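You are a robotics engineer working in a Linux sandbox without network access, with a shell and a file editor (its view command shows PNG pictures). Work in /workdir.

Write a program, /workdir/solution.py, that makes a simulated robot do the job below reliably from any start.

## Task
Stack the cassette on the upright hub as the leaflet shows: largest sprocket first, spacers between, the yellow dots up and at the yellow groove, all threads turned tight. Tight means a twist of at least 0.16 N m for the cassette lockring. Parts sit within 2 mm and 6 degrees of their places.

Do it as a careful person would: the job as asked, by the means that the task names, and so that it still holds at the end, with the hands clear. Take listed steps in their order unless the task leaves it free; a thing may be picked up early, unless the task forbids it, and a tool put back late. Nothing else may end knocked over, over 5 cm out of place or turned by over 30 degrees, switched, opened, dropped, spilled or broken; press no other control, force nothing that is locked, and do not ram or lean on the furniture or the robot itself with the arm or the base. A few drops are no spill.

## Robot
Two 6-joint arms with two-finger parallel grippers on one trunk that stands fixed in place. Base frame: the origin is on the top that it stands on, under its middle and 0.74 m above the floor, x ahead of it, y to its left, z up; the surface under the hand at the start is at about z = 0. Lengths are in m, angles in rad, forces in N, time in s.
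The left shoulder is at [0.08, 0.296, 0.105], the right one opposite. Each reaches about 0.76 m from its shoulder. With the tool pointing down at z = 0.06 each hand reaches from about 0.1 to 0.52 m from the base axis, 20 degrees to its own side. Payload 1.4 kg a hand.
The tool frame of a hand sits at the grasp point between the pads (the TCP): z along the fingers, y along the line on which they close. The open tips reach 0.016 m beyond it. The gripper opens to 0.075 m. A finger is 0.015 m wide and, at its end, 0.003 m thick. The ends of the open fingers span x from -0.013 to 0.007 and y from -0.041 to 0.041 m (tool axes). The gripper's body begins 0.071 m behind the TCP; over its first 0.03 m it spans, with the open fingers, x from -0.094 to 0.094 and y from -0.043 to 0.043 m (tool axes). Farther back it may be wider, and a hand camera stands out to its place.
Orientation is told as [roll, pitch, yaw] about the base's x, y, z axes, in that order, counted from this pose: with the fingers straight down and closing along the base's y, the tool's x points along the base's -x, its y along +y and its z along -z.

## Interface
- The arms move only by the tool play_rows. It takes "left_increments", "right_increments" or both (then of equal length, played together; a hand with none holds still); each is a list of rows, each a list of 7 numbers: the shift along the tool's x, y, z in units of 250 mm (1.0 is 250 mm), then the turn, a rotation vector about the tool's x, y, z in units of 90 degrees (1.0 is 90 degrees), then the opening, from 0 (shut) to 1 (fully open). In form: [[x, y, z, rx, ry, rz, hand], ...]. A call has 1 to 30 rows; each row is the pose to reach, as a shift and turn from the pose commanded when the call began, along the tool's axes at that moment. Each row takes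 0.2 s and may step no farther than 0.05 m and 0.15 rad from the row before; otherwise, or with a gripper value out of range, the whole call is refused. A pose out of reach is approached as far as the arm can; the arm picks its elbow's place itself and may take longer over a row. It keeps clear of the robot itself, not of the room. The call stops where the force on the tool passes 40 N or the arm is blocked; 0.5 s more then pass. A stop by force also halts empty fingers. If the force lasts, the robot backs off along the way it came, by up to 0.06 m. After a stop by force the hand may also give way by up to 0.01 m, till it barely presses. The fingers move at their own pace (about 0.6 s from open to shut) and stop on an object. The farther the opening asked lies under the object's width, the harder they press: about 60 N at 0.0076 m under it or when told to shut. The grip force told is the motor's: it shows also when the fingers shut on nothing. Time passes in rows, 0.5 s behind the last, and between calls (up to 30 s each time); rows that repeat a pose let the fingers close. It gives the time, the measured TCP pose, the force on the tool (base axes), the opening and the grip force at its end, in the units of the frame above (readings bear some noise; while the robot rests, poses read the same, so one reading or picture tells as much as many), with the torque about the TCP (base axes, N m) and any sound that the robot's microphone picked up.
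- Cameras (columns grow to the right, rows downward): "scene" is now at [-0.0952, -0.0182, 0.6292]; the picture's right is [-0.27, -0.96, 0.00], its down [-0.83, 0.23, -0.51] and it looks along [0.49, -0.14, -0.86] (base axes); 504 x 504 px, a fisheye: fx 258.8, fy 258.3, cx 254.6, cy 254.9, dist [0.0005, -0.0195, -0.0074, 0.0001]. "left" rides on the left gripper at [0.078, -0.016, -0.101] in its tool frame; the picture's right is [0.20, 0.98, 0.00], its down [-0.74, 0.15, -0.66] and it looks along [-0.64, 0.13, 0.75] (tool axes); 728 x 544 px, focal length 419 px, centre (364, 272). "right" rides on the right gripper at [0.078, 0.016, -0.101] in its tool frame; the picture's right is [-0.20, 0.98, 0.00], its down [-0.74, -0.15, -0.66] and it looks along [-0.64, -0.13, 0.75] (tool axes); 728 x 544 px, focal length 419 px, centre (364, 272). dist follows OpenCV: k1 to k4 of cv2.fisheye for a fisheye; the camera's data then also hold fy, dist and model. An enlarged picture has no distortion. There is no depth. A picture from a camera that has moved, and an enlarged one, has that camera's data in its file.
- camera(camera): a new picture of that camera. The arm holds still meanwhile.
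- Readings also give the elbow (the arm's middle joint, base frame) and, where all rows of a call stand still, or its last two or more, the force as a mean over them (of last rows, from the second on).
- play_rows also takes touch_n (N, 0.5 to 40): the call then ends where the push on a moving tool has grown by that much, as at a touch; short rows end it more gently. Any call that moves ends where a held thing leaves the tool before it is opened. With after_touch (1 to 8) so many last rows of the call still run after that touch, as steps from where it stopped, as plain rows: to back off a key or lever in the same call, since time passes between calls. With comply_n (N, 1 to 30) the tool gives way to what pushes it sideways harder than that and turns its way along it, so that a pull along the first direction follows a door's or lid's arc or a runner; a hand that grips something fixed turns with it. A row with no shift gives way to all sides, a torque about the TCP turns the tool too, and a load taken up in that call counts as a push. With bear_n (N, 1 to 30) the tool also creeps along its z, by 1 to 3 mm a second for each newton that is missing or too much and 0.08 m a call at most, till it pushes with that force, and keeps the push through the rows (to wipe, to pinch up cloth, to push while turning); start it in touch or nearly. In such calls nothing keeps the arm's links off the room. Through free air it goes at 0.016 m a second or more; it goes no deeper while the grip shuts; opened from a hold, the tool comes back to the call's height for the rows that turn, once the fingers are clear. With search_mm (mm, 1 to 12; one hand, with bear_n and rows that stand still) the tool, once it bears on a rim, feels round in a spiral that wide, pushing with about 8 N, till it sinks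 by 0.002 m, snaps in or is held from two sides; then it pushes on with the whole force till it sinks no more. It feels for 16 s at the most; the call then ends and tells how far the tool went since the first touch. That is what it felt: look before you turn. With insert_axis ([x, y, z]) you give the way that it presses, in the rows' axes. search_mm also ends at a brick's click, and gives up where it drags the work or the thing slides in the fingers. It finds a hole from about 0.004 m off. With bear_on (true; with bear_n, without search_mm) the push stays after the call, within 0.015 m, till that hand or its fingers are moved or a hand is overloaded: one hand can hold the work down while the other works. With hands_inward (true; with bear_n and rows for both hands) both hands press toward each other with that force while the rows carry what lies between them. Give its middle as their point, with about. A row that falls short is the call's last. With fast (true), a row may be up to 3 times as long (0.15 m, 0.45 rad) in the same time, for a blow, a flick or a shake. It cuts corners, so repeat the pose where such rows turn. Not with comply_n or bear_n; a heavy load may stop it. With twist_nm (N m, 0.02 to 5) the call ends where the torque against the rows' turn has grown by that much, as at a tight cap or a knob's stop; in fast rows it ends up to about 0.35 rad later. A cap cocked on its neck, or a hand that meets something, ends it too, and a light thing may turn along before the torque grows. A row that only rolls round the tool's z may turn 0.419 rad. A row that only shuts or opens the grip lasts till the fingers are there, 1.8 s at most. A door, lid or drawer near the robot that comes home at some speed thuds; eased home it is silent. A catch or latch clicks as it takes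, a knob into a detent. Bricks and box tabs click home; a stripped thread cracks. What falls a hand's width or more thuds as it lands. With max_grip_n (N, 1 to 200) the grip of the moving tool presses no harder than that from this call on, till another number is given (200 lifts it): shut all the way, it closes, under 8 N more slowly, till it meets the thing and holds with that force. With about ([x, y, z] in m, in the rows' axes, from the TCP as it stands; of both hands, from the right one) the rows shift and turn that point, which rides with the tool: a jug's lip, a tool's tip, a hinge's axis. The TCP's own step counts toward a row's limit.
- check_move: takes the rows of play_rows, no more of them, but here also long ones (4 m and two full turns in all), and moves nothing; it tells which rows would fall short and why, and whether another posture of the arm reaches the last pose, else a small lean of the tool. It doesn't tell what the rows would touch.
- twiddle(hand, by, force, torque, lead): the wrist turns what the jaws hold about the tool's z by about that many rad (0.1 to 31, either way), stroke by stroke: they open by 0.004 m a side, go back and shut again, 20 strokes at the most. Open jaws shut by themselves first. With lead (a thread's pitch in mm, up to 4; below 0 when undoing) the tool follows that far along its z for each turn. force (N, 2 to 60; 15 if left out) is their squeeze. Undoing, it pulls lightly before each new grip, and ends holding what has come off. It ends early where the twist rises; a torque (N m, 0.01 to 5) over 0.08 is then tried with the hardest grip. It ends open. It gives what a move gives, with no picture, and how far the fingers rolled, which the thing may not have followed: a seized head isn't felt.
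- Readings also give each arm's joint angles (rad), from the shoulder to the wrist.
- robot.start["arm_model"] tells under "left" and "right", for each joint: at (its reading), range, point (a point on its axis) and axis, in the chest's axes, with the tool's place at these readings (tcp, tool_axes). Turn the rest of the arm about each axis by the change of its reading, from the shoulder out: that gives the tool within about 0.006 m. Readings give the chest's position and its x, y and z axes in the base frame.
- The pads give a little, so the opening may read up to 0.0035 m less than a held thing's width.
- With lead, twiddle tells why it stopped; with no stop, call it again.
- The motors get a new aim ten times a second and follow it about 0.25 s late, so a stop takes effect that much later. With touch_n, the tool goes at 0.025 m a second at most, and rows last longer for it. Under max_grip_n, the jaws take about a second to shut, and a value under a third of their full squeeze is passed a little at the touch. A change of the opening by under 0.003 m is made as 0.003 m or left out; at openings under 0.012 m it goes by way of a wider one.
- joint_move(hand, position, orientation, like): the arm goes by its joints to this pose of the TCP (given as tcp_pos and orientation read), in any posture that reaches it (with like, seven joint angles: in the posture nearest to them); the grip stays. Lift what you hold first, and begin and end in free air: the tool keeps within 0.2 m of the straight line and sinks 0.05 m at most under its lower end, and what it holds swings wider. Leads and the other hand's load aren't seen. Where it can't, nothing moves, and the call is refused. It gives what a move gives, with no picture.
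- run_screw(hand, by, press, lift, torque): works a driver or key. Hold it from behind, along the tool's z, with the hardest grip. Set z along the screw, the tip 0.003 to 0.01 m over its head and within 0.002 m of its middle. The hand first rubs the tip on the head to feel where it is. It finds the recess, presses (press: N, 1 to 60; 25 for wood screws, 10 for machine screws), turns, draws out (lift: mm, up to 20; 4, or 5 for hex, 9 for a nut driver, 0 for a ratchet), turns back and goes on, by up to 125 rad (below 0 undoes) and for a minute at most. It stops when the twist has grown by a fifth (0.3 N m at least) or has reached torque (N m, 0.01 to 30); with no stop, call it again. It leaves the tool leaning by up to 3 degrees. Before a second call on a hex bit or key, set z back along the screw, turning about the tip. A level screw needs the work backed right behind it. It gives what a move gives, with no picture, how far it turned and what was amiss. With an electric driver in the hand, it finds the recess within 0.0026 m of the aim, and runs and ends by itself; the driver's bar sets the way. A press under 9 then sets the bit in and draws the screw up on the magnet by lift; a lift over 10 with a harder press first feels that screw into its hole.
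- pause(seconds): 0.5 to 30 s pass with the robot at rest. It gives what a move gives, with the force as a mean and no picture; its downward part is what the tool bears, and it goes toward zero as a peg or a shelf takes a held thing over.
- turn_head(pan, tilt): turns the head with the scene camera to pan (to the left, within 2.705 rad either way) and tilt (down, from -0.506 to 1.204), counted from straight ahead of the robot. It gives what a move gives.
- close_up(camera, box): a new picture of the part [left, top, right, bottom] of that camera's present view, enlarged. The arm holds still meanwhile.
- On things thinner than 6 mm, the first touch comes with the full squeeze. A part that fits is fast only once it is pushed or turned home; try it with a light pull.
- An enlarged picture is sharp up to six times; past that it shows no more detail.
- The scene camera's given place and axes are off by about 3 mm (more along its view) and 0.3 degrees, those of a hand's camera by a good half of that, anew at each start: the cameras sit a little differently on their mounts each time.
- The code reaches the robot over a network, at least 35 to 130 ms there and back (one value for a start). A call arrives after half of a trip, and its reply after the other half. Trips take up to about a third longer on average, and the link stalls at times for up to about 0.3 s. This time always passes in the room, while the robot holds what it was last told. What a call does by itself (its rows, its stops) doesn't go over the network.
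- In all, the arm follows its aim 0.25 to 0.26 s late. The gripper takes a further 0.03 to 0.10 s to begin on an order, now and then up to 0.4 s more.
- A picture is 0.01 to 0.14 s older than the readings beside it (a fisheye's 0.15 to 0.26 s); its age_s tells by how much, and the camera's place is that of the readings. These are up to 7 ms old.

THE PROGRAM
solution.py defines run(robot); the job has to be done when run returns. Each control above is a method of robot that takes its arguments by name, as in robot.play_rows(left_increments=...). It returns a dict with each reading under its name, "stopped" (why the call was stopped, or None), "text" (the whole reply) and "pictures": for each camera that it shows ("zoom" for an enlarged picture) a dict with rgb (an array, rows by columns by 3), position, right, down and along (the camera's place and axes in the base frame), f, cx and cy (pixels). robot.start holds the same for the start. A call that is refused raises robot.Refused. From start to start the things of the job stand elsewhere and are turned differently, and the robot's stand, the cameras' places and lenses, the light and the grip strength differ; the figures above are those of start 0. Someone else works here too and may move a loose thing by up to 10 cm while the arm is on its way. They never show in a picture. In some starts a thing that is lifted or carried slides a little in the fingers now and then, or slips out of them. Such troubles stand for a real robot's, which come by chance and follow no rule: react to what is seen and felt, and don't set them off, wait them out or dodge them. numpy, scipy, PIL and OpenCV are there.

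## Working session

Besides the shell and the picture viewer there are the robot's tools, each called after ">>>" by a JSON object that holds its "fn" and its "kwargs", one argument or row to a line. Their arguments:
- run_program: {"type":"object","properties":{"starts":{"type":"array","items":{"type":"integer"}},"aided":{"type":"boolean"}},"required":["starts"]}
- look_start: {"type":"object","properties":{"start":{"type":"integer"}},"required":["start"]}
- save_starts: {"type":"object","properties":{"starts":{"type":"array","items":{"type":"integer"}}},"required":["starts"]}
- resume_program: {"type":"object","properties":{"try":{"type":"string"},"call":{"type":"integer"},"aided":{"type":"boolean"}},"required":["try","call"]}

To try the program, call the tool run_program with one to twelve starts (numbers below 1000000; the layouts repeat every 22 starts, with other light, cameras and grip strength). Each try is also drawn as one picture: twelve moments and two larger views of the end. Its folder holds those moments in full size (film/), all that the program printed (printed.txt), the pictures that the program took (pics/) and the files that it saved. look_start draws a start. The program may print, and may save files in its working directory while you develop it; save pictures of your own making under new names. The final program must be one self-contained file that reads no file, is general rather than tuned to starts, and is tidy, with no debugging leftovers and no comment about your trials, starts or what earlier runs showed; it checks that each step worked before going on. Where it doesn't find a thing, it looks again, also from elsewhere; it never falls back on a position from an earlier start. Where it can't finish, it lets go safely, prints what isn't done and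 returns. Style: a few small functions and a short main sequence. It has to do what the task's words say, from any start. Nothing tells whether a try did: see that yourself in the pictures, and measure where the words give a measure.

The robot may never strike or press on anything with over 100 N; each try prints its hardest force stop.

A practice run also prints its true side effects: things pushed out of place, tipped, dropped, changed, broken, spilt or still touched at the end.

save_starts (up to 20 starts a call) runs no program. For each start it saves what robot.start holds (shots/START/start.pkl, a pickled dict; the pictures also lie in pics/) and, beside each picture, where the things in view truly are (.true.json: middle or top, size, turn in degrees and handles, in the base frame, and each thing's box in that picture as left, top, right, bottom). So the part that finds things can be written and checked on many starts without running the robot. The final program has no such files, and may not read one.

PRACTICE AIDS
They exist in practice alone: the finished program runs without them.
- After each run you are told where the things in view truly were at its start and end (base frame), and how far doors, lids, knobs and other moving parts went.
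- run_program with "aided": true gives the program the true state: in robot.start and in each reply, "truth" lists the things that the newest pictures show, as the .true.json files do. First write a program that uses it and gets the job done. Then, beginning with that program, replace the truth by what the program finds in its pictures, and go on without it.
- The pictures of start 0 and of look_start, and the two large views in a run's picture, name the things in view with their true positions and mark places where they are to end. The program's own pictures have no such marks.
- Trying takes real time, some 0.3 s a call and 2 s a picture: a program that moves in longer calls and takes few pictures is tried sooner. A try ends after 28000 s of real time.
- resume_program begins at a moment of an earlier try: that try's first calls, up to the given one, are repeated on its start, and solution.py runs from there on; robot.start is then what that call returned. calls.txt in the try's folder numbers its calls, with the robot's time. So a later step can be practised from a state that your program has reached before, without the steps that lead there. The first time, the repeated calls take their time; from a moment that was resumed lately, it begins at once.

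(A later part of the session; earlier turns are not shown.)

```bash
cd /workdir && cat src/i_hub.py src/j_loose.py src/k_job.py
```

```text
# ---------------------------------------------------------------- putting a part on the hub

PUSH, ON_RIM, ASTRIDE = 0.006, 0.0006, 0.038


def wiggle(arm, goal, radius, dither, circles):
    """Takes the held part to goal while it circles and turns to and fro, since it sticks under a plain push."""
    share = np.arange(1, 10 * circles + 1) / (10 * circles)
    start, angle = arm.aim @ inv(arm.hold), 2 * np.pi * circles * share
    way = start @ twist(np.outer(np.minimum(share * circles, 1), untwist(inv(start) @ goal)))
    radii = radius * np.sqrt(abs(np.sin(np.pi * share)))
    arm.follow(way @ pose(polar(radii, angle)) @ turn(Z, dither * np.sin(2 * angle)) @ arm.hold)


def height_over(arm, hub):
    return (inv(hub) @ arm.held)[2, 3]


def lower(arm, hub, height):
    """Takes the held part down the hub's axis, and takes up the soft joints' lag on the way."""
    for above in (0.009, 0.005, 0.002, 0):
        arm.move(arm.lag @ lifted(hub, height + above) @ arm.hold, 0.006, rest=1)


def slip_on(arm, hub, depth):
    """Works the held part down the hub to that depth; gives the height that it got to.

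    While the part rests on the hub's rim, the circles grow and are kept round the middle."""
    height, stuck = 0.003, 0
    lower(arm, hub, height)
    lag, push = arm.lag, PUSH
    while height > depth and stuck < (1 if height < min(depth + 0.006, -0.004) else 4):
        wiggle(arm, lag @ lifted(hub, height - push), 0.001 * (1 + stuck), 0.025 + 0.008 * stuck, 1 + stuck)
        before, height = height, height_over(arm, hub)
        stuck, on_rim = 0 if height < before - 0.002 else stuck + 1, height > -0.001
        lag, push = moved(lag, (hub - arm.held)[:3, 3] * (on_rim, on_rim, 0)), PUSH - 0.002 * on_rim
    return height


def find_hub_again(bench, view):
    model = bench.hub_model()
    fit = view.find(model, model, bench.hub, 0.012, [0.004] * 3 + [0.02] * 3)
    if fit.share < 0.28:
        raise Trouble("the hub is not seen")
    return fit.place


def watchers(bench, idle):
    """Ways to look at the hub: from the head and, if it finds a place for that, from the idle hand."""
    top = bench.hub[:3, 3]
    try:
        idle.travel(idle.vantage(top, direction(idle, top, 0, 0.85), 0.3, 0.35))
        error = bench.hub @ inv(find_hub_again(bench, idle.look(top - 0.02 * Z, 0.17)))
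    except Trouble:
        idle.park()
        return [bench.look]

    def look(point, size):
        view = idle.look(point, size)
        return View(view.picture, error @ view.place)
    return [bench.look, look]


def seen_pinch(arm, looks, guess, height_doubt):
    """The hold as the watchers see it; each of them is in doubt about the distance."""
    part, firmness, pull = arm.part, np.diag(np.array([0.01, 0.01, height_doubt, 0.1, 0.1, 0.1]) ** -2), np.zeros(6)
    for look in looks:
        view = look(guess[:3, 3], 2 * part.radius + 0.05)
        fit = view.find(part.model, part.model, guess, 0.02, [0.003] * 3 + [0.05, 0.05, 0.04])
        if fit.share > 0.4:
            depth = np.r_[0.01 * (inv(guess) @ view.place)[:3, 3], 0, 0, 0]
            weight = inv(inv(fit.firmness) + np.outer(depth, depth) + np.diag(np.repeat([0.0003, 0.005], 3) ** 2))
            firmness, pull = firmness + weight, pull + weight @ untwist(inv(guess) @ by_dot(view, part, fit.place, guess, 2))
    if not pull.any():
        raise Trouble(f"{part.name} is not seen in the hand")
    return inv(guess @ twist(np.linalg.solve(firmness, pull))) @ arm.tool


def swung_pinch(arm, looks):
    """The hold of a sprocket that has swung round the fingertips."""
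    part, tips = arm.part, pose((arm.hold @ pose(0.012 * Z))[:3, 3])
    guesses, found = arm.held @ tips @ turn(Z, np.arange(-1.6, 1.6, 0.1)) @ inv(tips), []
    for look in looks:
        view = look((arm.held @ tips)[:3, 3], 4 * part.radius)
        found += [(view, view.find(part.rim, part.rim, guess, 0.012, [0.003] * 3 + [0.05] * 3), guess) for guess in guesses]
    view, fit, guess = max(found, key=lambda candidate: candidate[1].share)
    if fit.share < 0.4:
        raise Trouble(f"{part.name} is not seen in the hand")
    return inv(by_dot(view, part, view.at_height(fit.place, guess[2, 3]), guess, 4)) @ arm.tool


def put_on_pinched(bench, arm):
    """The hand's own camera sees a pinched sprocket edge on, so the other cameras line it up."""
    part, hub = arm.part, bench.hub
    arm.travel(lifted(hub, HIGH_HOVER) @ arm.hold)
    looks = watchers(bench, arm.other)
    arm.move(arm.lag @ lifted(hub, 0.02) @ arm.hold, rest=2)
    try:
        arm.hold = seen_pinch(arm, looks, arm.held, 0.003)
    except Trouble:
        arm.move(lifted(arm.aim, HIGH_HOVER - 0.02), rest=2)
        arm.hold = swung_pinch(arm, looks)
        raise
    for _ in range(4):
        if slip_on(arm, hub, part.seat + 0.005) < -0.007:
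            return
        arm.move(lifted(arm.aim, PUSH / 2), rest=2)
        arm.hold = seen_pinch(arm, looks, lifted(arm.held, ON_RIM - height_over(arm, hub)), 0.0005)
        arm.move(lifted(arm.aim, 0.014), 0.005)
    raise Trouble(f"{part.name} does not go on the hub")


def leave_pinched(bench, arm):
    """Lets the sprocket slide down the last bit, and draws the fingers off it by the roomiest way."""
    part, down, arm.part = arm.part, level(arm.held), None
    arm.follow(lifted(down, np.array([0.002, 0.004, 0.004])) @ arm.hold, 0.012)
    ways = lifted(down, 0.004) @ drawn_back(part, arm.hold, np.array([0, 0.4, -0.4, 0.8, -0.8]))
    arm.move(ways[least_room(arm, [ways], 0.012, "hub").argmax()], 0.006)


def line_up(bench, arm):
    """Goes over the hub and looks at it and the held part with the hand's camera; gives the hub's pose."""
    part = arm.part
    arm.travel(lifted(bench.hub, HOVER + 0.006 * part.threaded) @ arm.hold)
    view = arm.look(bench.hub[:3, 3] + 0.008 * Z, 0.11)
    held = view.find(part.mark, part.model, arm.held, 0.005, [0.002] * 3 + [0.04, 0.04, 0.06])
    if held.share < 0.35:
        raise Trouble(f"{part.name} is not seen in the hand")
    unturned = turn(Z, 0 if part.teeth else heading(inv(held.place) @ arm.held))
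    arm.hold = inv(held.place @ unturned) @ arm.tool
    return find_hub_again(bench, view)


def feel_rim(arm, hub):
    """The height that the held part reads when it is set down beside the middle, on the hub's rim."""
    lower(arm, moved(hub, 0.004 * X), 0.004)
    arm.move(lifted(arm.aim, -0.003 - PUSH), 0.003, rest=1)
    height = height_over(arm, hub)
    arm.move(lifted(arm.aim, 0.014), 0.005)
    return height


def let_go(arm, rise):
    arm.part = None
    arm.relax()
    arm.grip(min(arm.width + 0.01, FULL_OPENING))
    arm.move(lifted(arm.aim, rise), 0.008)


def put_on_by_edge(bench, arm):
    part, hub = arm.part, line_up(bench, arm)
    rim = feel_rim(arm, hub) if part.seat > -0.008 else ON_RIM
    on = rim - np.clip(-0.4 * part.seat, 0.0013, 0.0045)
    if slip_on(arm, hub, min(on, rim + part.seat)) > on:
        raise Trouble(f"{part.name} does not go on the hub")


def leave_edges(bench, arm):
    let_go(arm, 0.012 - arm.part.seat)


def is_seated(bench, part):
    """Whether the head sees the part lie level in its place; its height follows from its being on the hub's axis."""
    guess, model = lifted(bench.hub, part.seat), beside_hub(part.model, -part.seat)
    view = bench.look(guess[:3, 3], 2 * part.radius + 0.05)
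    fit = view.find(model, model, guess, 0.008, [0.002] * 3 + [0.03, 0.03, 0.02])
    sight, off = fit.place[:3, 3] - view.place[:3, 3], (fit.place - guess)[:3, 3]
    height = off[2] - sight[2] * (off[:2] @ sight[:2]) / (sight[:2] @ sight[:2])
    return fit.share > 0.35 and height < 0.0025 and fit.place[2, 2] > np.cos(0.09)


def rub_home(bench, part):
    """Rubs a part that hangs on the hub with a fingertip on each side of the hub."""
    grips = edge_grip(*grid(AROUND, LEANS), 0)
    poses = [lifted(bench.hub, height) @ grips for height in (HOVER + 0.006, part.seat)]
    rooms = np.array([least_room(arm, poses, ASTRIDE, "hub") for arm in bench.arms])
    hand, grip = best(rooms + RANDOM.uniform(0, 0.003, len(grips)) - 0.03 * abs(grips[:, 2, 0] + 0.4))
    arm = bench.arms[hand]
    arm.hold = grips[grip]
    arm.travel(lifted(bench.hub, HOVER) @ arm.hold, ASTRIDE)
    slip_on(arm, find_hub_again(bench, arm.look(bench.hub[:3, 3], 0.11)), part.seat)
    lift_off(bench, arm)


# ---------------------------------------------------------------- the lockring

ON_THREAD, LEAD, TIGHT = 0.008, 0.00106, 0.35


def stroke(bench, arm, press=0.0):
    """Turns the held lockring clockwise as far as the hand can go; tells whether the twist has stopped it."""
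    span = free_turn(room_at_hub(bench, arm, arm.part, turn(Z, -STROKE) @ arm.hold))
    angles = np.linspace(0, span, int(span / 0.05) + 2)[1:]
    way = lifted(arm.aim @ inv(arm.hold), -press - angles * LEAD / (2 * np.pi)) @ turn(Z, -angles)
    reason = arm.play(way @ arm.hold, twist_nm=TIGHT)
    if reason and "torque" not in reason:
        raise Trouble("the hand was held up at the lockring")
    return bool(reason)


def turn_back(arm, hub, hold, height):
    angles = np.linspace(heading(inv(hub) @ arm.aim @ inv(hold)), 0, 20)
    arm.follow(lifted(hub, height) @ turn(Z, angles) @ hold)


def start_thread(bench, arm):
    """Presses the lockring on the hub, gives it a first turn, and pulls to feel whether the thread has taken it."""
    hub = line_up(bench, arm)
    lower(arm, hub, ON_THREAD + 0.0025)
    wiggle(arm, arm.lag @ lifted(hub, ON_THREAD - 0.004), 0.001, 0, 1)
    if stroke(bench, arm):
        turn_back(arm, hub, arm.hold, ON_THREAD)
        raise Trouble("the lockring jams on its thread")
    low = arm.tool
    arm.move(lifted(arm.aim, (low - arm.aim)[2, 3] + 0.007), 0.003, rest=1)
    if (arm.tool - low)[2, 3] > 0.003:
        raise Trouble("the lockring does not catch its thread")
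    arm.move(low, 0.003)


def tighten(bench, arm):
    """Stroke by stroke, till the twist has stopped two in a row."""
    part, hold, stops = arm.part, arm.hold, 0
    ring = pose(arm.held[:3, 3], bench.hub[:3, :3])
    for _ in range(60):
        let_go(arm, 0.003)
        if stops == 2:
            return arm.move(lifted(arm.aim, 0.02), 0.008)
        turn_back(arm, ring, hold, 0.003)
        with contextlib.suppress(Trouble):
            ring = level(spot_flat(arm, part, ring, 0.008))
            arm.move(ring @ hold, 0.004)
            grip_edges(arm, part, ring @ hold)
            arm.part, arm.hold = part, inv(ring) @ arm.tool
            stops = stops + 1 if stroke(bench, arm, 0.001) else 0
    raise Trouble("the lockring does not get tight")


# ---------------------------------------------------------------- a part that has gone astray

SEARCH_SIZE = 0.34


def likeliest_place(view, part, middle, taken):
    """Where, round that middle and off the places that are taken, the picture's edges run most like the part's rim."""
    span = np.arange(-SEARCH_SIZE / 2, SEARCH_SIZE / 2, 0.001)
    ground = middle + np.stack(np.meshgrid(span, span, 0, indexing="ij"), -1)[:, :, 0]
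    spots = view.pixels(ground)
    ahead, aside = np.gradient(sample(view.tint(part.model[0][0]), spots), axis=(0, 1))
    edges = ((ahead + 1j * aside) ** 2).sum(-1) * view.shows(spots)
    free = norm(spots[:, :, None] - view.pixels(taken), axis=-1).min(-1) > 0.03 * view.scale(pose(middle))
    found = []
    for angle in np.arange(0, 0.0127, 0.0016) / part.radius:
        points, out = apply(turn(Z, angle), np.array(toothed_rim(part.teeth) if part.teeth else circle(part.radius, 120)))
        rim = np.zeros((161, 161), complex)
        np.add.at(rim, tuple(np.rint(points[:, :2].T * 1000).astype(int) + 80), (out @ (1, 1j, 0)) ** 2)
        score = signal.correlate(edges / (abs(edges) + 0.0004), rim, "same").real * free
        found.append((pose(ground[best(score)]) @ turn(Z, angle), score.max()))
    return max(found, key=lambda candidate: candidate[1])[0]


def find_loose(bench, part):
    """The pose of a part that lies flat anywhere but in its place, or None."""
    pegs = [bench.board @ other.peg for other in bench.parts[bench.parts.index(part):] if other.peg is not None]
    taken, found = np.array(pegs + [lifted(bench.hub, -0.015)])[:, :3, 3], []
    for middle in np.stack(grid((0.15, 0.32, 0.49), np.arange(-0.55, 0.4, 0.18), 0.004), -1):
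        view = bench.look(middle, SEARCH_SIZE)
        found.append((view, view.fit(part.rim, likeliest_place(view, part, middle, taken), [0.004] * 3 + [0.06] * 3)))
    view, fit = max(found, key=lambda candidate: candidate[1].share)
    if fit.share < 0.65:
        return None
    T = view.at_height(fit.place, 0.001 + 0.007 * part.threaded)
    if (abs(inv(bench.board) @ T)[:2, 3] < BOARD_HALF).all():
        T = view.at_height(T, T[2, 3] + RACK_FLOOR)
    if not part.teeth:
        return pose(T[:3, 3], bench.board[:3, :3])
    turns, yellow = dot_turns(view, part, T, part.teeth // 2)
    return turns[yellow.argmax()] if yellow.max() > np.median(yellow) + 0.05 else T @ turn(Y, np.pi)


def offer(bench, giver):
    """Holds the part out and has the other hand look at it; gives its pose and the grip for that hand."""
    part, taker = giver.part, giver.other
    for _ in range(3):
        taker.park()
        place, grip = plan_hand_over(bench, giver)
        giver.travel(place @ giver.hold)
        toward = free_face(giver.hold) * place[:3, 2] - 0.5 * (place @ grip)[:3, 2]
        taker.travel(taker.vantage(place[:3, 3], toward, 0.1 + 1.6 * part.radius, 0.3, place @ grip), FULL_OPENING)
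        seen = spot_flat(taker, part, giver.held, 0.025)
        turned = heading(inv(giver.held) @ seen)
        if abs(turned) < 0.2:
            return seen, grip
        giver.hold = turn(Z, -turned) @ giver.hold
    raise Trouble(f"the dot of {part.name} is not found")


def hand_over(bench, giver):
    part, taker = giver.part, giver.other
    seen, grip = offer(bench, giver)
    if is_pinch(grip):
        pinch(taker, part, seen, grip)
    else:
        taker.travel(seen @ clear_of(part, grip), part.span + 0.008)
        seen = spot_flat(taker, part, seen, 0.012)
        approach(taker, part, seen, grip)
        grip_edges(taker, part, seen @ grip)
    taker.take(part, grip, giver.way_back[::-1] @ grip)
    away, giver.part = giver.held @ clear_of(part, giver.hold), None
    giver.relax()
    giver.grip(min(giver.width + PINCH_OPENING, FULL_OPENING))
    giver.move(away, 0.008)


# ---------------------------------------------------------------- the job

def draw_back(arm):
    """Opens the fingers and takes them out of whatever they are at."""
    arm.part = None
    arm.play([arm.aim] * 2, np.clip(arm.width + 0.012, PINCH_OPENING, FULL_OPENING))
    if not arm.parked():
        arm.play(line(arm.aim, arm.aim @ pose(-0.04 * Z), 0.01))


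def start_over(bench, part):
    """Draws the empty hands back, and looks where things are now."""
    for arm in bench.arms:
        draw_back(arm)
    bench.survey()
    part.loose = find_loose(bench, part)


def off_axis(bench, arm):
    return norm((arm.held - bench.hub)[:2, 3])


def lift_off(bench, arm):
    """Takes the held part straight up, if it is at the hub."""
    if off_axis(bench, arm) < 0.03 and height_over(arm, bench.hub) < HOVER:
        arm.move(lifted(arm.aim, HOVER + PUSH - height_over(arm, bench.hub)), 0.005)
    arm.other.park()


def clear_hands(bench):
    """Parks both arms; one of them may have to wait for the other."""
    with contextlib.suppress(Trouble):
        bench.arms[1].park()
    for arm in bench.arms:
        arm.park()


def fetch(bench, part):
    retry(5, lambda: (fetch_racked if part.peg is None and part.loose is None else fetch_flat)(bench, part),
          lambda: start_over(bench, part))


def holder(bench):
    return next(arm for arm in bench.arms if arm.part)


def ready_holder(bench):
    """The arm that holds the part, once it does so in a grip that suits the hub."""
    for _ in range(4):
        arm = holder(bench)
        if room_at_hub(bench, arm, arm.part, arm.hold) > 0:
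            return arm
        retry(3, lambda: hand_over(bench, arm), lambda: draw_back(arm.other))
    raise Trouble(f"no hand gets a grip on {holder(bench).part.name} that suits the hub")


def put_on(bench, part):
    step = put_on_pinched if part.peg is None else start_thread if part.threaded else put_on_by_edge
    retry(4 if part.peg is None else 6, lambda: step(bench, ready_holder(bench)), lambda: lift_off(bench, holder(bench)))
    arm = holder(bench)
    if part.threaded:
        return tighten(bench, arm)
    with contextlib.suppress(Trouble):
        (leave_pinched if part.peg is None else leave_edges)(bench, arm)


def is_home(bench, part):
    """Whether the part is in its place; one that was left at the hub and lies nowhere else is rubbed home."""
    at_hub = min(off_axis(bench, arm) for arm in bench.arms) < 0.1
    bench.stacked.append(part)
    for _ in range(4):
        clear_hands(bench)
        if at_hub and is_seated(bench, part):
            return True
        part.loose = find_loose(bench, part)
        if part.loose is not None or part.threaded or not at_hub:
            break
        with contextlib.suppress(Trouble):
            rub_home(bench, part)
    bench.stacked.remove(part)
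    return False


def stack(bench, part):
    for _ in range(3):
        with contextlib.suppress(Dropped):
            fetch(bench, part)
            put_on(bench, part)
        if is_home(bench, part):
            return
    raise Trouble(f"{part.name} does not stay in its place on the hub")


def prepare(bench):
    for arm in bench.arms:
        arm.find_fingers()
        arm.rise()
        arm.find_fingers()
    bench.survey()
    for arm in bench.arms[::-1]:
        arm.other.park()
        arm.find_fingers()
        calibrate(bench, arm)


def put_back(bench, arm):
    lift_off(bench, arm)
    arm.travel(arm.way_back[0] @ arm.hold)
    arm.follow(np.repeat(arm.lag @ arm.way_back @ arm.hold, 2, 0))


def give_up(bench, trouble):
    """Puts back what a hand holds, takes the hands away and tells what is missing."""
    for arm in bench.arms:
        with contextlib.suppress(Trouble, Dropped):
            if arm.part:
                put_back(bench, arm)
        draw_back(arm)
    print(f"Stopped: {trouble}. Not done: {bench.parts[len(bench.stacked)].name} and all that comes after it.")


def run(robot):
    bench = Bench(robot)
    try:
        prepare(bench)
        for part in bench.parts:
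            stack(bench, part)
        print("The cassette is stacked and the lockring is tight.")
    except Exception as trouble:
        give_up(bench, trouble)
```

```bash
cd /workdir && cat dev.py | head -150; cat tmp/sol_dev.py; cat tmp/sum.sh; ls runs/076_start410 runs/076_start410/film; grep -n "left the tool" runs/076_start410/*.txt | cut -c1-300
```

```text
"""dev harness: logging, overlays, checkpoints"""
import sys; sys.path.insert(0,'/workdir')
import main,pickle,time,os,glob,inspect
from main import *
np.set_printoptions(precision=2,suppress=True,linewidth=220)
class S: n=0;t=0;pic=0;truth={};keep=True;t0=time.time()
def note(*a): print(f'[{S.n} {S.t:.0f}s {time.time()-S.t0:.0f}r]',*a,file=open('log.txt','a'))
def mm(T): 
    v=untwist(T);return f'{(v[:3]*1000).round(1)} {np.degrees(v[3:]).round(1)}'
class Rec:
    def __init__(s,robot): s.r=robot;s.start=robot.start;s.Refused=robot.Refused;s.see(robot.start)
    def see(s,r):
        for t in r.get('truth',[]) or []: S.truth[t.get('name')]=t
    def __getattr__(s,name):
        if name.startswith('__'): raise AttributeError(name)
        f=getattr(s.r,name)
        def g(**k):
            r=f(**k);S.n+=1;S.t=r.get('time',S.t);s.see(r)
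            if name=='play_rows' and 'out of reach' in r['text']: note('  !!',[l for l in r['text'].split('\n') if 'out of reach' in l])
            snd=[l for l in r['text'].split('\n') if 'sound' in l or 'heard' in l]
            if r.get('stopped') or snd: note('  !!',name,r.get('stopped'),snd)
            return r
        return g
    def __reduce__(s): return (int,())
_fit=View.fit
def overlay(view,model,Ts):
    im=cv2.cvtColor(view.picture['rgb'],cv2.COLOR_RGB2BGR).copy()
    for T,c in zip(Ts,((255,128,0),(0,0,255))):
        for name,e in model:
            for u,v in view.outline(e,T)[1].clip(-999,3000): cv2.circle(im,(int(round(u*8)),int(round(v*8))),6,c,-1,cv2.LINE_AA,3)
    return im
def report(self,model,guess,f):
    g=guess.reshape(-1,4,4);g=g[len(g)//2]
    S.last=(self,f);who=inspect.stack()[2].function;S.pic+=1
    note(f'f{S.pic:03d}',who,'share',round(f.share,2),'off',mm(inv(g)@f.place),'at',(f.place[:3,3]*1000).round(1))
    cv2.imwrite(f'f{S.pic:03d}_{who}.jpg',overlay(self,model,[g,f.place]),[1,90])
    if S.keep: pickle.dump((dict(self.picture,rgb=cv2.imencode('.png',self.picture['rgb'])[1]),self.place,guess,f.place),open(f'f{S.pic:03d}.pkl','wb'))
def fit(self,model,guess,*a,**k):
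    f=_fit(self,model,guess,*a,**k)
    if not S.inside and inspect.stack()[2].function!='best_fit' and inspect.stack()[1].function!='<genexpr>': report(self,model,guess,f)
    return f
def find(self,mark,model,guess,*a,**k):
    S.inside=True;f=_find(self,mark,model,guess,*a,**k);S.inside=False
    report(self,model,guess,f)
    return f
_find=View.find;S.inside=False
View.fit=fit;View.find=find
def state(a,msg=''):
    note(msg,a.hand,'P',(a.tool[:3,3]*1000).round(1),'lag',((a.tool[:3,3]-a.aim[:3,3])*1000).round(1),np.degrees(untwist(a.tool@inv(a.aim))[3:]).round(1),'F',a.reply[a.hand+'_wrist_force'],'w',round(a.width*1000,1),a.reply[a.hand+'_gripper_force'])
import copyreg,types
def checkpoint(name,bench,**extra):
    ms=[(p.model,p.mark,p.rim) for p in bench.parts]
    for p in bench.parts: p.model=p.mark=p.rim=None
    pickle.dump((S.n,S.pic,bench,extra),open(f'ck_{name}.pkl','wb'));note('CHECKPOINT',name,'call',S.n)
    for p,m in zip(bench.parts,ms): p.model,p.mark,p.rim=m
def restore(robot,run,name):
    path=sorted(glob.glob(f'/workdir/runs/{run}*/ck_{name}.pkl'))[0]
    S.n,S.pic,bench,extra=pickle.load(open(path,'rb'));bench.robot=robot
    for a in bench.arms: a.robot=robot;a.__dict__.setdefault('barred',[]);a.__dict__.setdefault('part',None);a.__dict__.setdefault('hold',np.eye(4));a.__dict__.setdefault('span',0)
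    for p,q in zip(bench.parts,cassette()): p.__dict__.update(dict(q.__dict__,rolled=p.rolled,loose=getattr(p,'loose',None)))
    return bench,extra
def spy(name):
    if not hasattr(main,name): return
    f=getattr(main,name)
    def g(*a,**k):
        t=time.time();r=f(*a,**k)
        if name=='plan_pinch':
            arm,grip,angle=r;back=-grip[:3,2];tip=(grip@pose(0.016*Z))[:3,3]
            note('plan',a[1].teeth,arm.hand,'from',round(np.degrees(np.arctan2(back[1],back[0]))),'tip',round(np.degrees(np.arctan2(tip[1],tip[0]))),'side',round(grip[2,1]),'turn',round(np.degrees(angle)),'rolled',round(np.degrees(a[1].rolled),1),round(time.time()-t,1))
        elif name=='plan_edge_grip':
            arm,grip,T=r;note('plan',a[1].name,arm.hand,'lean',round(np.degrees(np.arccos(-grip[2,2]))),'head',round(np.degrees(np.arctan2(grip[1,2],grip[0,2]))),'turn',round(np.degrees(heading(T))),round(time.time()-t,1))
        elif name=='find_loose': note('loose',None if r is None else mm(r))
        elif name=='plan_hand_over': note('offer',mm(r[0]),'grip',mm(r[1]),'hub room',room_at_hub(a[0],a[1].other,a[1].part,r[1]).round(4),round(time.time()-t,1))
        elif name=='slip_on': note('slip_on ->',round(r*1000,1),'depth',round(a[2]*1000,1))
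        elif name=='stroke': note('stroke',r,'part',mm(inv(a[0].hub)@a[1].held),'M',a[1].reply[a[1].hand+'_ft_torque'],'w',round(a[1].width*1000,1))
        elif name=='feel_rim': note('rim',round(r*1000,1))
        elif name=='wiggle':
            arm,grip=a[0],a[0].hold;hub=inspect.stack()[1].frame.f_locals.get('hub')
            if hub is not None: note('  wiggle',a[4],'part',mm(inv(hub)@arm.tool@inv(grip)),'aim',mm(inv(hub)@arm.aim@inv(grip)),'F',arm.reply[arm.hand+'_wrist_force'],'w',round(arm.width*1000,1))
        elif name=='is_seated':
            vw,ft=S.last;sight=ft.place[:3,3]-vw.place[:3,3];lie=inv(a[0].hub)@moved(ft.place,sight*((a[0].hub-ft.place)[:2,3]@sight[:2])/(sight[:2]@sight[:2]))
            note('STACKED' if r else '  ?? UNSEATED',a[1].name,mm(lifted(lie,-a[1].seat)))
        elif name=='calibrate': note('error',a[1].hand,np.degrees(a[1].error[:6]),a[1].error[6:]*1000)
        elif name=='seen_pinch': note('grip change',mm(a[0].hold@inv(r)))
        else:
            for x in list(a)+(list(r) if isinstance(r,tuple) else []):
                if isinstance(x,Arm): state(x,name)
        return r
    setattr(main,name,g);globals()[name]=g
for n in ('plan_pinch','pinch_racked','roll_in_slot','lift_from_slot','plan_edge_grip','slip_on','wiggle','is_seated','calibrate','seen_pinch','fetch_flat','grip_edges','leave_pinched','pinch','hand_over','plan_hand_over','find_loose','feel_rim','stroke','start_thread','let_go'): spy(n)

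_init=Trouble.__init__
def tinit(self,*a):
    _init(self,*a);note('  ?? trouble',a,[f.function for f in inspect.stack()[1:7] if f.function not in('g','<lambda>','retry')])
Trouble.__init__=tinit
_ff=Arm.find_fingers
def ff(self):
    self_c=self.clearest;self.clearest=-1;m=self.mount;_ff(self);note('fingers',self.hand,round(self.clearest,2),(self.mount[:3,3]*1000).round(1))
    if self.clearest<self_c: self.clearest,self.mount=self_c,m
Arm.find_fingers=ff
_play=Arm.play
def play(self,poses,*a,**k):
    r=_play(self,poses,*a,**k)
    if S.verbose: state(self,'   '+inspect.stack()[2].function+'/'+inspect.stack()[3].function)
    return r
Arm.play=play;S.verbose=False
def here(robot,run,name):
    import re
    start=re.search(r'start(\d+)',os.getcwd()); start=start.group(1) if start else open('/workdir/tmp/which.txt').read().strip()
    return restore(Rec(robot),f'{run}_start{start}',name)[0]
def lay(b,arm,xy,z=0.07,flip=False):
    """dev only: lets the held part fall flat at xy"""
    part=arm.part
    yaws=turn(Z,AROUND)@turn(X,np.pi*flip)
    for zz in np.arange(z,0.25,0.01):
        places=pose([*xy,zz])@yaws
        room=arm.room(arm.inverse(places@arm.hold))
        if room.max()>0.012: break
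    T=places[room.argmax()]@arm.hold;note('lay at',zz,room.max())
    arm.travel(T);arm.part=None
    arm.play([T]*2,np.clip(arm.width+0.012,0.02,0.075))
    if is_pinch(arm.hold): arm.play([T@pose(-0.045*Z)])
import sys; sys.path.insert(0,'/workdir')
from dev import *
import resource,traceback
_stack=main.stack
def stack(bench,part):
    checkpoint(str(bench.parts.index(part)),bench);return _stack(bench,part)
main.stack=stack
_give=main.give_up
def give(bench,e):
    note('TROUBLE',e,[x.name for x in traceback.extract_tb(e.__traceback__) if x.name not in('g','<lambda>','retry')][2:]);checkpoint('end',bench);_give(bench,e)
main.give_up=give
def run(robot):
    main.run(Rec(robot))
    note('mem',resource.getrusage(0).ru_maxrss//1024,'cpu',time.process_time())
for r in /workdir/runs/$1*; do echo == $(basename $r) $(grep -c STACKED $r/log.txt) stacked; grep -h "STACKED" $r/log.txt | python3 -c "
import sys,re
o=[]
for l in sys.stdin:
    v=re.findall(r'\[([^\]]*)\]',l)
    if len(v)<3: o.append('None');continue
    p=list(map(float,v[1].split()));a=list(map(float,v[2].split()));o.append(f'{p[2]:.1f}/{(a[0]**2+a[1]**2)**.5:.0f}')
print(' '.join(o))"; grep -h "TROUBLE\|mem\|!!\|??" $r/log.txt | cut -c1-160; done
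runs/076_start410:
calls.txt
ck_0.pkl
ck_1.pkl
ck_2.pkl
ck_3.pkl
ck_4.pkl
ck_5.pkl
ck_6.pkl
ck_end.pkl
f001.pkl
f001_find_hub.jpg
f002.pkl
f002_find_hub.jpg
f003.pkl
f003_calibrate.jpg
f004.pkl
f004_calibrate.jpg
f005.pkl
f005_calibrate.jpg
f006.pkl
f006_calibrate.jpg
f007.pkl
f007_calibrate.jpg
f008.pkl
f008_calibrate.jpg
f009.pkl
f009_<genexpr>.jpg
f010.pkl
f010_<genexpr>.jpg
f011.pkl
f011_<genexpr>.jpg
f012.pkl
f012_<genexpr>.jpg
f013.pkl
f013_find_hub_again.jpg
f014.pkl
f014_seen_pinch.jpg
f015.pkl
f015_seen_pinch.jpg
f016.pkl
f016_is_seated.jpg
f017.pkl
f017_spot_flat.jpg
f018.pkl
f018_line_up.jpg
f019.pkl
f019_find_hub_again.jpg
f020.pkl
f020_is_seated.jpg
f021.pkl
f021_<genexpr>.jpg
f022.pkl
f022_<genexpr>.jpg
f023.pkl
f023_<genexpr>.jpg
f024.pkl
f024_<genexpr>.jpg
f025.pkl
f025_find_hub_again.jpg
f026.pkl
f026_seen_pinch.jpg
f027.pkl
f027_seen_pinch.jpg
f028.pkl
f028_is_seated.jpg
f029.pkl
f029_spot_flat.jpg
f030.pkl
f030_line_up.jpg
f031.pkl
f031_find_hub_again.jpg
f032.pkl
f032_is_seated.jpg
f033.pkl
f033_<genexpr>.jpg
f034.pkl
f034_<genexpr>.jpg
f035.pkl
f035_<genexpr>.jpg
f036.pkl
f036_<genexpr>.jpg
f037.pkl
f037_find_hub_again.jpg
f038.pkl
f038_seen_pinch.jpg
f039.pkl
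f039_seen_pinch.jpg
f040.pkl
f040_is_seated.jpg
f041.pkl
f041_spot_flat.jpg
f042.pkl
f042_line_up.jpg
f043.pkl
f043_find_hub_again.jpg
f044.pkl
f044_is_seated.jpg
f045.pkl
f045_<genexpr>.jpg
f046.pkl
f046_<genexpr>.jpg
f047.pkl
f047_find_loose.jpg
f048.pkl
f048_find_loose.jpg
f049.pkl
f049_find_loose.jpg
f050.pkl
f050_find_loose.jpg
f051.pkl
f051_find_loose.jpg
f052.pkl
f052_find_loose.jpg
f053.pkl
f053_find_loose.jpg
f054.pkl
f054_find_loose.jpg
f055.pkl
f055_find_loose.jpg
f056.pkl
f056_find_loose.jpg
f057.pkl
f057_find_loose.jpg
f058.pkl
f058_find_loose.jpg
f059.pkl
f059_find_loose.jpg
f060.pkl
f060_find_loose.jpg
f061.pkl
f061_find_loose.jpg
f062.pkl
f062_find_loose.jpg
f063.pkl
f063_find_loose.jpg
f064.pkl
f064_find_loose.jpg
f065.pkl
f065_<genexpr>.jpg
f066.pkl
f066_<genexpr>.jpg
f067.pkl
f067_find_loose.jpg
f068.pkl
f068_find_loose.jpg
f069.pkl
f069_find_loose.jpg
f070.pkl
f070_find_loose.jpg
f071.pkl
f071_find_loose.jpg
f072.pkl
f072_find_loose.jpg
f073.pkl
f073_find_loose.jpg
f074.pkl
f074_find_loose.jpg
f075.pkl
f075_find_loose.jpg
f076.pkl
f076_find_loose.jpg
f077.pkl
f077_find_loose.jpg
f078.pkl
f078_find_loose.jpg
f079.pkl
f079_find_loose.jpg
f080.pkl
f080_find_loose.jpg
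f081.pkl
f081_find_loose.jpg
f082.pkl
f082_find_loose.jpg
f083.pkl
f083_find_loose.jpg
f084.pkl
f084_find_loose.jpg
f085.pkl
f085_<genexpr>.jpg
f086.pkl
f086_<genexpr>.jpg
f087.pkl
f087_find_loose.jpg
f088.pkl
f088_find_loose.jpg
f089.pkl
f089_find_loose.jpg
f090.pkl
f090_find_loose.jpg
f091.pkl
f091_find_loose.jpg
f092.pkl
f092_find_loose.jpg
f093.pkl
f093_find_loose.jpg
f094.pkl
f094_find_loose.jpg
f095.pkl
f095_find_loose.jpg
f096.pkl
f096_find_loose.jpg
f097.pkl
f097_find_loose.jpg
f098.pkl
f098_find_loose.jpg
f099.pkl
f099_find_loose.jpg
f100.pkl
f100_find_loose.jpg
f101.pkl
f101_find_loose.jpg
f102.pkl
f102_find_loose.jpg
f103.pkl
f103_find_loose.jpg
f104.pkl
f104_find_loose.jpg
f105.pkl
f105_<genexpr>.jpg
f106.pkl
f106_<genexpr>.jpg
f107.pkl
f107_find_loose.jpg
f108.pkl
f108_find_loose.jpg
f109.pkl
f109_find_loose.jpg
f110.pkl
f110_find_loose.jpg
f111.pkl
f111_find_loose.jpg
f112.pkl
f112_find_loose.jpg
f113.pkl
f113_find_loose.jpg
f114.pkl
f114_find_loose.jpg
f115.pkl
f115_find_loose.jpg
f116.pkl
f116_find_loose.jpg
f117.pkl
f117_find_loose.jpg
f118.pkl
f118_find_loose.jpg
f119.pkl
f119_find_loose.jpg
f120.pkl
f120_find_loose.jpg
f121.pkl
f121_find_loose.jpg
f122.pkl
f122_find_loose.jpg
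f123.pkl
f123_find_loose.jpg
f124.pkl
f124_find_loose.jpg
f125.pkl
f125_<genexpr>.jpg
f126.pkl
f126_<genexpr>.jpg
f127.pkl
f127_find_loose.jpg
f128.pkl
f128_find_loose.jpg
f129.pkl
f129_find_loose.jpg
f130.pkl
f130_find_loose.jpg
f131.pkl
f131_find_loose.jpg
f132.pkl
f132_find_loose.jpg
f133.pkl
f133_find_loose.jpg
f134.pkl
f134_find_loose.jpg
f135.pkl
f135_find_loose.jpg
f136.pkl
f136_find_loose.jpg
f137.pkl
f137_find_loose.jpg
f138.pkl
f138_find_loose.jpg
f139.pkl
f139_find_loose.jpg
f140.pkl
f140_find_loose.jpg
f141.pkl
f141_find_loose.jpg
f142.pkl
f142_find_loose.jpg
f143.pkl
f143_find_loose.jpg
f144.pkl
f144_find_loose.jpg
f145.pkl
f145_<genexpr>.jpg
f146.pkl
f146_<genexpr>.jpg
film
film.png
log.txt
pics
printed.txt
solution.py

runs/076_start410/film:
00_0s.png
01_31s.png
02_61s.png
03_105s.png
04_139s.png
05_175s.png
06_219s.png
07_289s.png
08_358s.png
09_502s.png
10_613s.png
11_719s.png
runs/076_start410/log.txt:162:[268 574s 714r]   !! play_rows stopped in row 4 (left hand): the held thing left the tool; the commanded pose is now the measured one []
```

```bash
cd /workdir && sed -n 150,166p runs/076_start410/log.txt | cut -c1-220; sed -n 255,272p runs/076_start410/calls.txt | cut -c1-260; cat runs/076_start410/printed.txt; cat tmp/m.py
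```

```text
[245 532s 663r] slip_on -> -25.0 depth -26.3
[248 536s 672r] let_go right P [313.2 -81.8 189.4] lag [-0.2 -0.3 -0.9] [ 0.3 -0.1 -0. ] F [-0.8, -0.6, -1.2] w 49.3 0.0
[251 543s 678r] f044 is_seated share 1.0 off [-2.1  0.  -1.7] [-0.2  0.2  0. ] at [316.8 -79.6 133.3]
[251 543s 678r] STACKED spacer 3 [-0.  -0.3  0.8] [-0.2  0.2  0. ]
[251 543s 678r] CHECKPOINT 6 call 251
[251 543s 678r] plan 24 left from 0 tip -60 side -1 turn 0 rolled 0.0 0.4
[254 554s 687r] f045 <genexpr> share 0.65 off [-1.1  1.7 -3.9] [ 0.   1.8 -0.7] at [266.1 109.3  60.4]
[254 554s 687r] f046 <genexpr> share 0.66 off [-1.1  1.7 -3.9] [ 0.   1.8 -0.8] at [266.1 109.3  60.4]
[254 554s 687r] plan 24 left from 0 tip -60 side -1 turn 0 rolled -0.8 0.5
[260 565s 697r] pinch left P [265.6  78.1  94.3] lag [-0.3 -0.1 -0. ] [-0.  0. -0.] F [0.5, 0.8, 0.5] w 0.8 53.8
[261 566s 700r] pinch_racked left P [263.   77.7  94.4] lag [ 0.5 -0.5  0. ] [-0.1  0.3  0. ] F [0.1, -0.7, 0.6] w 0.8 54.1
[266 571s 708r] lift_from_slot left P [261.2  78.4 115.8] lag [-0.2  0.  -1. ] [-0.  -0.1  0.1] F [0.2, 1.1, -0.8] w 0.8 53.9
[268 574s 714r]   !! play_rows stopped in row 4 (left hand): the held thing left the tool; the commanded pose is now the measured one []
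[270 581s 721r] f047 find_loose share 0.19 off [-0.8  0.5 -0.8] [2.3 1.1 1.6] at [ 269.1 -404.7    3.2]
[271 581s 723r] f048 find_loose share 0.29 off [ 1.3 -0.8 -1.6] [ 1.4  4.3 -0.6] at [ 281.3 -313.8    2.4]
[272 581s 724r] f049 find_loose share 0.27 off [-0.1 -1.5 -0.7] [-2.   3.2 -1.4] at [ 261.  -264.5    3.3]
[273 581s 726r] f050 find_loose share 0.29 off [ 1.1 -0.7 -0.2] [0.6 4.7 0.9] at [259.2  79.5   3.8]
255 560.0 s play_rows
256 561.4 s play_rows
257 562.3 s play_rows
258 563.1 s play_rows
259 564.3 s play_rows
260 565.2 s play_rows
261 566.0 s play_rows
262 567.0 s play_rows
263 568.0 s play_rows
264 569.0 s play_rows
265 570.0 s play_rows
266 570.9 s play_rows
267 572.7 s play_rows
268 574.4 s play_rows
269 581.0 s play_rows
270 581.1 s close_up
271 581.5 s close_up
272 581.8 s close_up
Stopped: the 24 tooth sprocket is not seen in the rack. Not done: the 24 tooth sprocket and all that comes after it.
"""montage: python3 tmp/m.py cols width run:fit ... or paths"""
import sys,glob,cv2,numpy as np
cols,w=int(sys.argv[1]),int(sys.argv[2]);ims=[]
for a in sys.argv[3:]:
    if ':' in a:
        r,n=a.split(':');a=(sorted(glob.glob(f'/workdir/runs/{r}*/pics/{n[1:]}_*.png')) if n[0]=='p' else sorted(glob.glob(f'/workdir/runs/{r}*/f{int(n):03d}_*.jpg')))[0]
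    im=cv2.imread(a);h=w*3//4;s=min(w/im.shape[1],h/im.shape[0]);im=cv2.resize(im,None,fx=s,fy=s,interpolation=cv2.INTER_AREA)
    c=np.zeros((h,w,3),np.uint8);c[:im.shape[0],:im.shape[1]]=im[:h,:w];cv2.putText(c,a.split('_start')[-1][:26],(3,14),0,.5,(0,255,255),1);ims.append(c)
while len(ims)%cols: ims.append(0*ims[0])
cv2.imwrite('/workdir/tmp/a.png',np.vstack([np.hstack(ims[i:i+cols]) for i in range(0,len(ims),cols)]))
```

```bash
cd /workdir && python3 tmp/m.py 2 700 076_start410:54 076_start410:55 076_start410:56 076_start410:65; cp main.py solution.py
```

```text
(no output)
```

View /workdir/tmp/a.png

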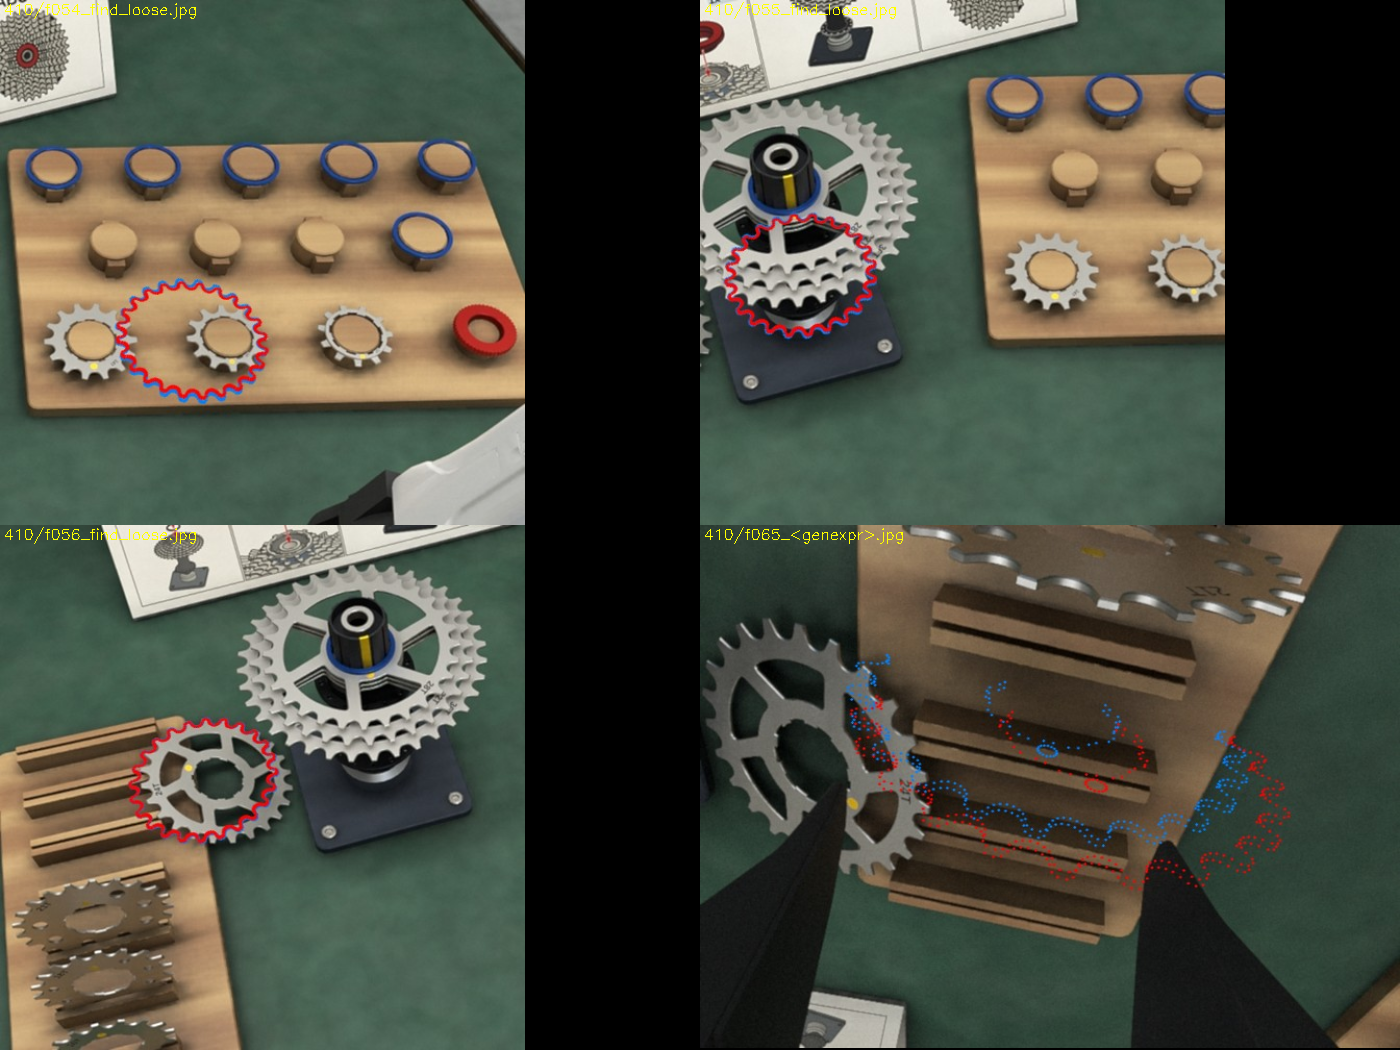

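>>> {"fn": "run_program", "kwargs": {
  "starts": [420,421]
}}

```text
start 420: the program ran to its end; ended at 1692 s after 885 calls; force stops 0; side effects: none; picture: runs/077_start420/film.png
truly, at the start (base frame, m): thirty six tooth sprocket middle [0.444, 0.132, 0.086], turned 73.0 degrees; sprocket spacer middle [0.383, -0.167, 0.027], turned -100.0 degrees; thirty two tooth sprocket middle [0.407, 0.143, 0.078], turned 73.0 degrees; sprocket spacer middle [0.371, -0.238, 0.027], turned -100.0 degrees; twenty eight tooth sprocket middle [0.371, 0.154, 0.07], turned 73.0 degrees; sprocket spacer middle [0.359, -0.309, 0.027], turned -100.0 degrees; twenty four tooth sprocket middle [0.334, 0.165, 0.062], turned 73.0 degrees; sprocket spacer middle [0.346, -0.38, 0.027], turned -100.0 degrees; twenty one tooth sprocket middle [0.297, 0.177, 0.056], turned 73.0 degrees; sprocket spacer middle [0.334, -0.451, 0.027], turned -100.0 degrees; eighteen tooth sprocket middle [0.261, 0.188, 0.05], turned 73.0 degrees; sprocket spacer middle [0.308, -0.19, 0.027], turned -100.0 degrees; sixteen tooth sprocket middle [0.224, 0.199, 0.046], turned 73.0 degrees; sprocket spacer middle [0.296, -0.261, 0.027], turned -100.0 degrees; fourteen tooth sprocket middle [0.232, -0.153, 0.025], turned -100.0 degrees; sprocket spacer middle [0.284, -0.332, 0.027], turned -100.0 degrees
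truly, at the end (base frame, m): thirty six tooth sprocket middle [0.31, 0.015, 0.126], turned -90.0 degrees; thirty two tooth sprocket middle [0.31, 0.015, 0.13], turned -90.0 degrees; twenty eight tooth sprocket middle [0.31, 0.015, 0.134], turned -91.0 degrees; twenty four tooth sprocket middle [0.31, 0.015, 0.138], turned -91.0 degrees; sprocket spacer middle [0.31, 0.015, 0.155], turned -60.0 degrees; twenty one tooth sprocket middle [0.31, 0.015, 0.142], turned -90.0 degrees; sprocket spacer middle [0.31, 0.015, 0.159], turned -20.0 degrees; eighteen tooth sprocket middle [0.31, 0.015, 0.145], turned -90.0 degrees; sixteen tooth sprocket middle [0.31, 0.015, 0.149], turned -90.0 degrees; fourteen tooth sprocket middle [0.31, 0.015, 0.153], turned -90.0 degrees; twelve tooth sprocket middle [0.31, 0.015, 0.157], turned -90.0 degrees; eleven tooth sprocket middle [0.31, 0.015, 0.161], turned -90.0 degrees; cassette lockring middle [0.31, 0.015, 0.163], turned 63.0 degrees
The cassette is stacked and the lockring is tight.

start 421: the program ran to its end; ended at 1638 s after 830 calls; force stops 0; side effects: none; picture: runs/077_start421/film.png
truly, at the start (base frame, m): thirty six tooth sprocket middle [0.368, 0.136, 0.086], turned 73.0 degrees; sprocket spacer middle [0.386, -0.167, 0.027], turned -92.0 degrees; thirty two tooth sprocket middle [0.331, 0.147, 0.078], turned 73.0 degrees; sprocket spacer middle [0.384, -0.239, 0.027], turned -92.0 degrees; twenty eight tooth sprocket middle [0.295, 0.159, 0.07], turned 73.0 degrees; sprocket spacer middle [0.381, -0.311, 0.027], turned -92.0 degrees; twenty four tooth sprocket middle [0.258, 0.17, 0.062], turned 73.0 degrees; sprocket spacer middle [0.379, -0.383, 0.027], turned -92.0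 degrees; twenty one tooth sprocket middle [0.221, 0.181, 0.056], turned 73.0 degrees; sprocket spacer middle [0.377, -0.455, 0.027], turned -92.0 degrees; eighteen tooth sprocket middle [0.185, 0.192, 0.05], turned 73.0 degrees; sixteen tooth sprocket middle [0.148, 0.203, 0.046], turned 73.0 degrees; sprocket spacer middle [0.313, -0.273, 0.027], turned -92.0 degrees; fourteen tooth sprocket middle [0.234, -0.174, 0.025], turned -92.0 degrees; twelve tooth sprocket middle [0.231, -0.264, 0.025], turned -92.0 degrees; eleven tooth sprocket middle [0.228, -0.349, 0.026], turned -92.0 degrees
truly, at the end (base frame, m): thirty six tooth sprocket middle [0.26, -0.035, 0.126], turned -90.0 degrees; thirty two tooth sprocket middle [0.26, -0.035, 0.13], turned -90.0 degrees; twenty eight tooth sprocket middle [0.26, -0.035, 0.134], turned -90.0 degrees; twenty four tooth sprocket middle [0.26, -0.035, 0.138], turned -90.0 degrees; sprocket spacer middle [0.26, -0.035, 0.155], turned -40.0 degrees; twenty one tooth sprocket middle [0.26, -0.035, 0.142], turned -90.0 degrees; sprocket spacer middle [0.26, -0.035, 0.159], turned -60.0 degrees; eighteen tooth sprocket middle [0.26, -0.035, 0.145], turned -90.0 degrees; sixteen tooth sprocket middle [0.26, -0.035, 0.149], turned -90.0 degrees; fourteen tooth sprocket middle [0.26, -0.035, 0.153], turned -90.0 degrees; twelve tooth sprocket middle [0.26, -0.035, 0.157], turned -90.0 degrees; eleven tooth sprocket middle [0.26, -0.035, 0.161], turned -90.0 degrees; cassette lockring middle [0.26, -0.035, 0.163], turned 71.0 degrees
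The cassette is stacked and the lockring is tight.
```

```bash
cd /workdir; cp main.py tmp/main_077.py; rm -rf tmp/src_077; cp -r src tmp/src_077; ls runs | grep -E "^0(5[1-9]|6[0-1])" | tr '\n' ' '; ls tmp/*.py | tr '\n' ' '
```

```text
051_start254 052_start254 053_start254 054_start254 055_start254 056_start254 057_start262 058_start262 059_start262 060_start262 061_start254 tmp/bundle.py tmp/c1.py tmp/c2.py tmp/c3.py tmp/ck.py tmp/creep.py tmp/d1.py tmp/d2.py tmp/d3.py tmp/depth.py tmp/dry.py tmp/e1.py tmp/e2.py tmp/e3.py tmp/e4.py tmp/e5.py tmp/ed.py tmp/f1.py tmp/f2.py tmp/fing.py tmp/g1.py tmp/g2.py tmp/guard.py tmp/guard2.py tmp/guard3.py tmp/guard4.py tmp/h1.py tmp/h2.py tmp/h3.py tmp/h4.py tmp/h5.py tmp/ik.py tmp/j5.py tmp/j6.py tmp/kin.py tmp/l1.py tmp/l2.py tmp/ld.py tmp/m.py tmp/m1.py tmp/m2.py tmp/main_041.py tmp/main_045.py tmp/main_050.py tmp/main_077.py tmp/mont.py tmp/p3.py tmp/p4.py tmp/p5.py tmp/p6.py tmp/p7.py tmp/p8.py tmp/p9.py tmp/pinchstat.py tmp/plan1.py tmp/plan2.py tmp/r1.py tmp/r2.py tmp/r3.py tmp/r4.py tmp/r5.py tmp/r6.py tmp/s1.py tmp/s2.py tmp/s3.py tmp/sc.py tmp/sc2.py tmp/slides.py tmp/sol_dev.py tmp/sol_hand.py tmp/sol_ins.py tmp/sol_l.py tmp/sol_lock.py tmp/sol_one.py tmp/sol_short.py tmp/sol_slide.py tmp/sol_stack.py tmp/t1.py tmp/t2.py tmp/t3.py tmp/t_flat.py tmp/t_loose.py tmp/t_rack.py tmp/w1.py tmp/w2.py tmp/w3.py 
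```

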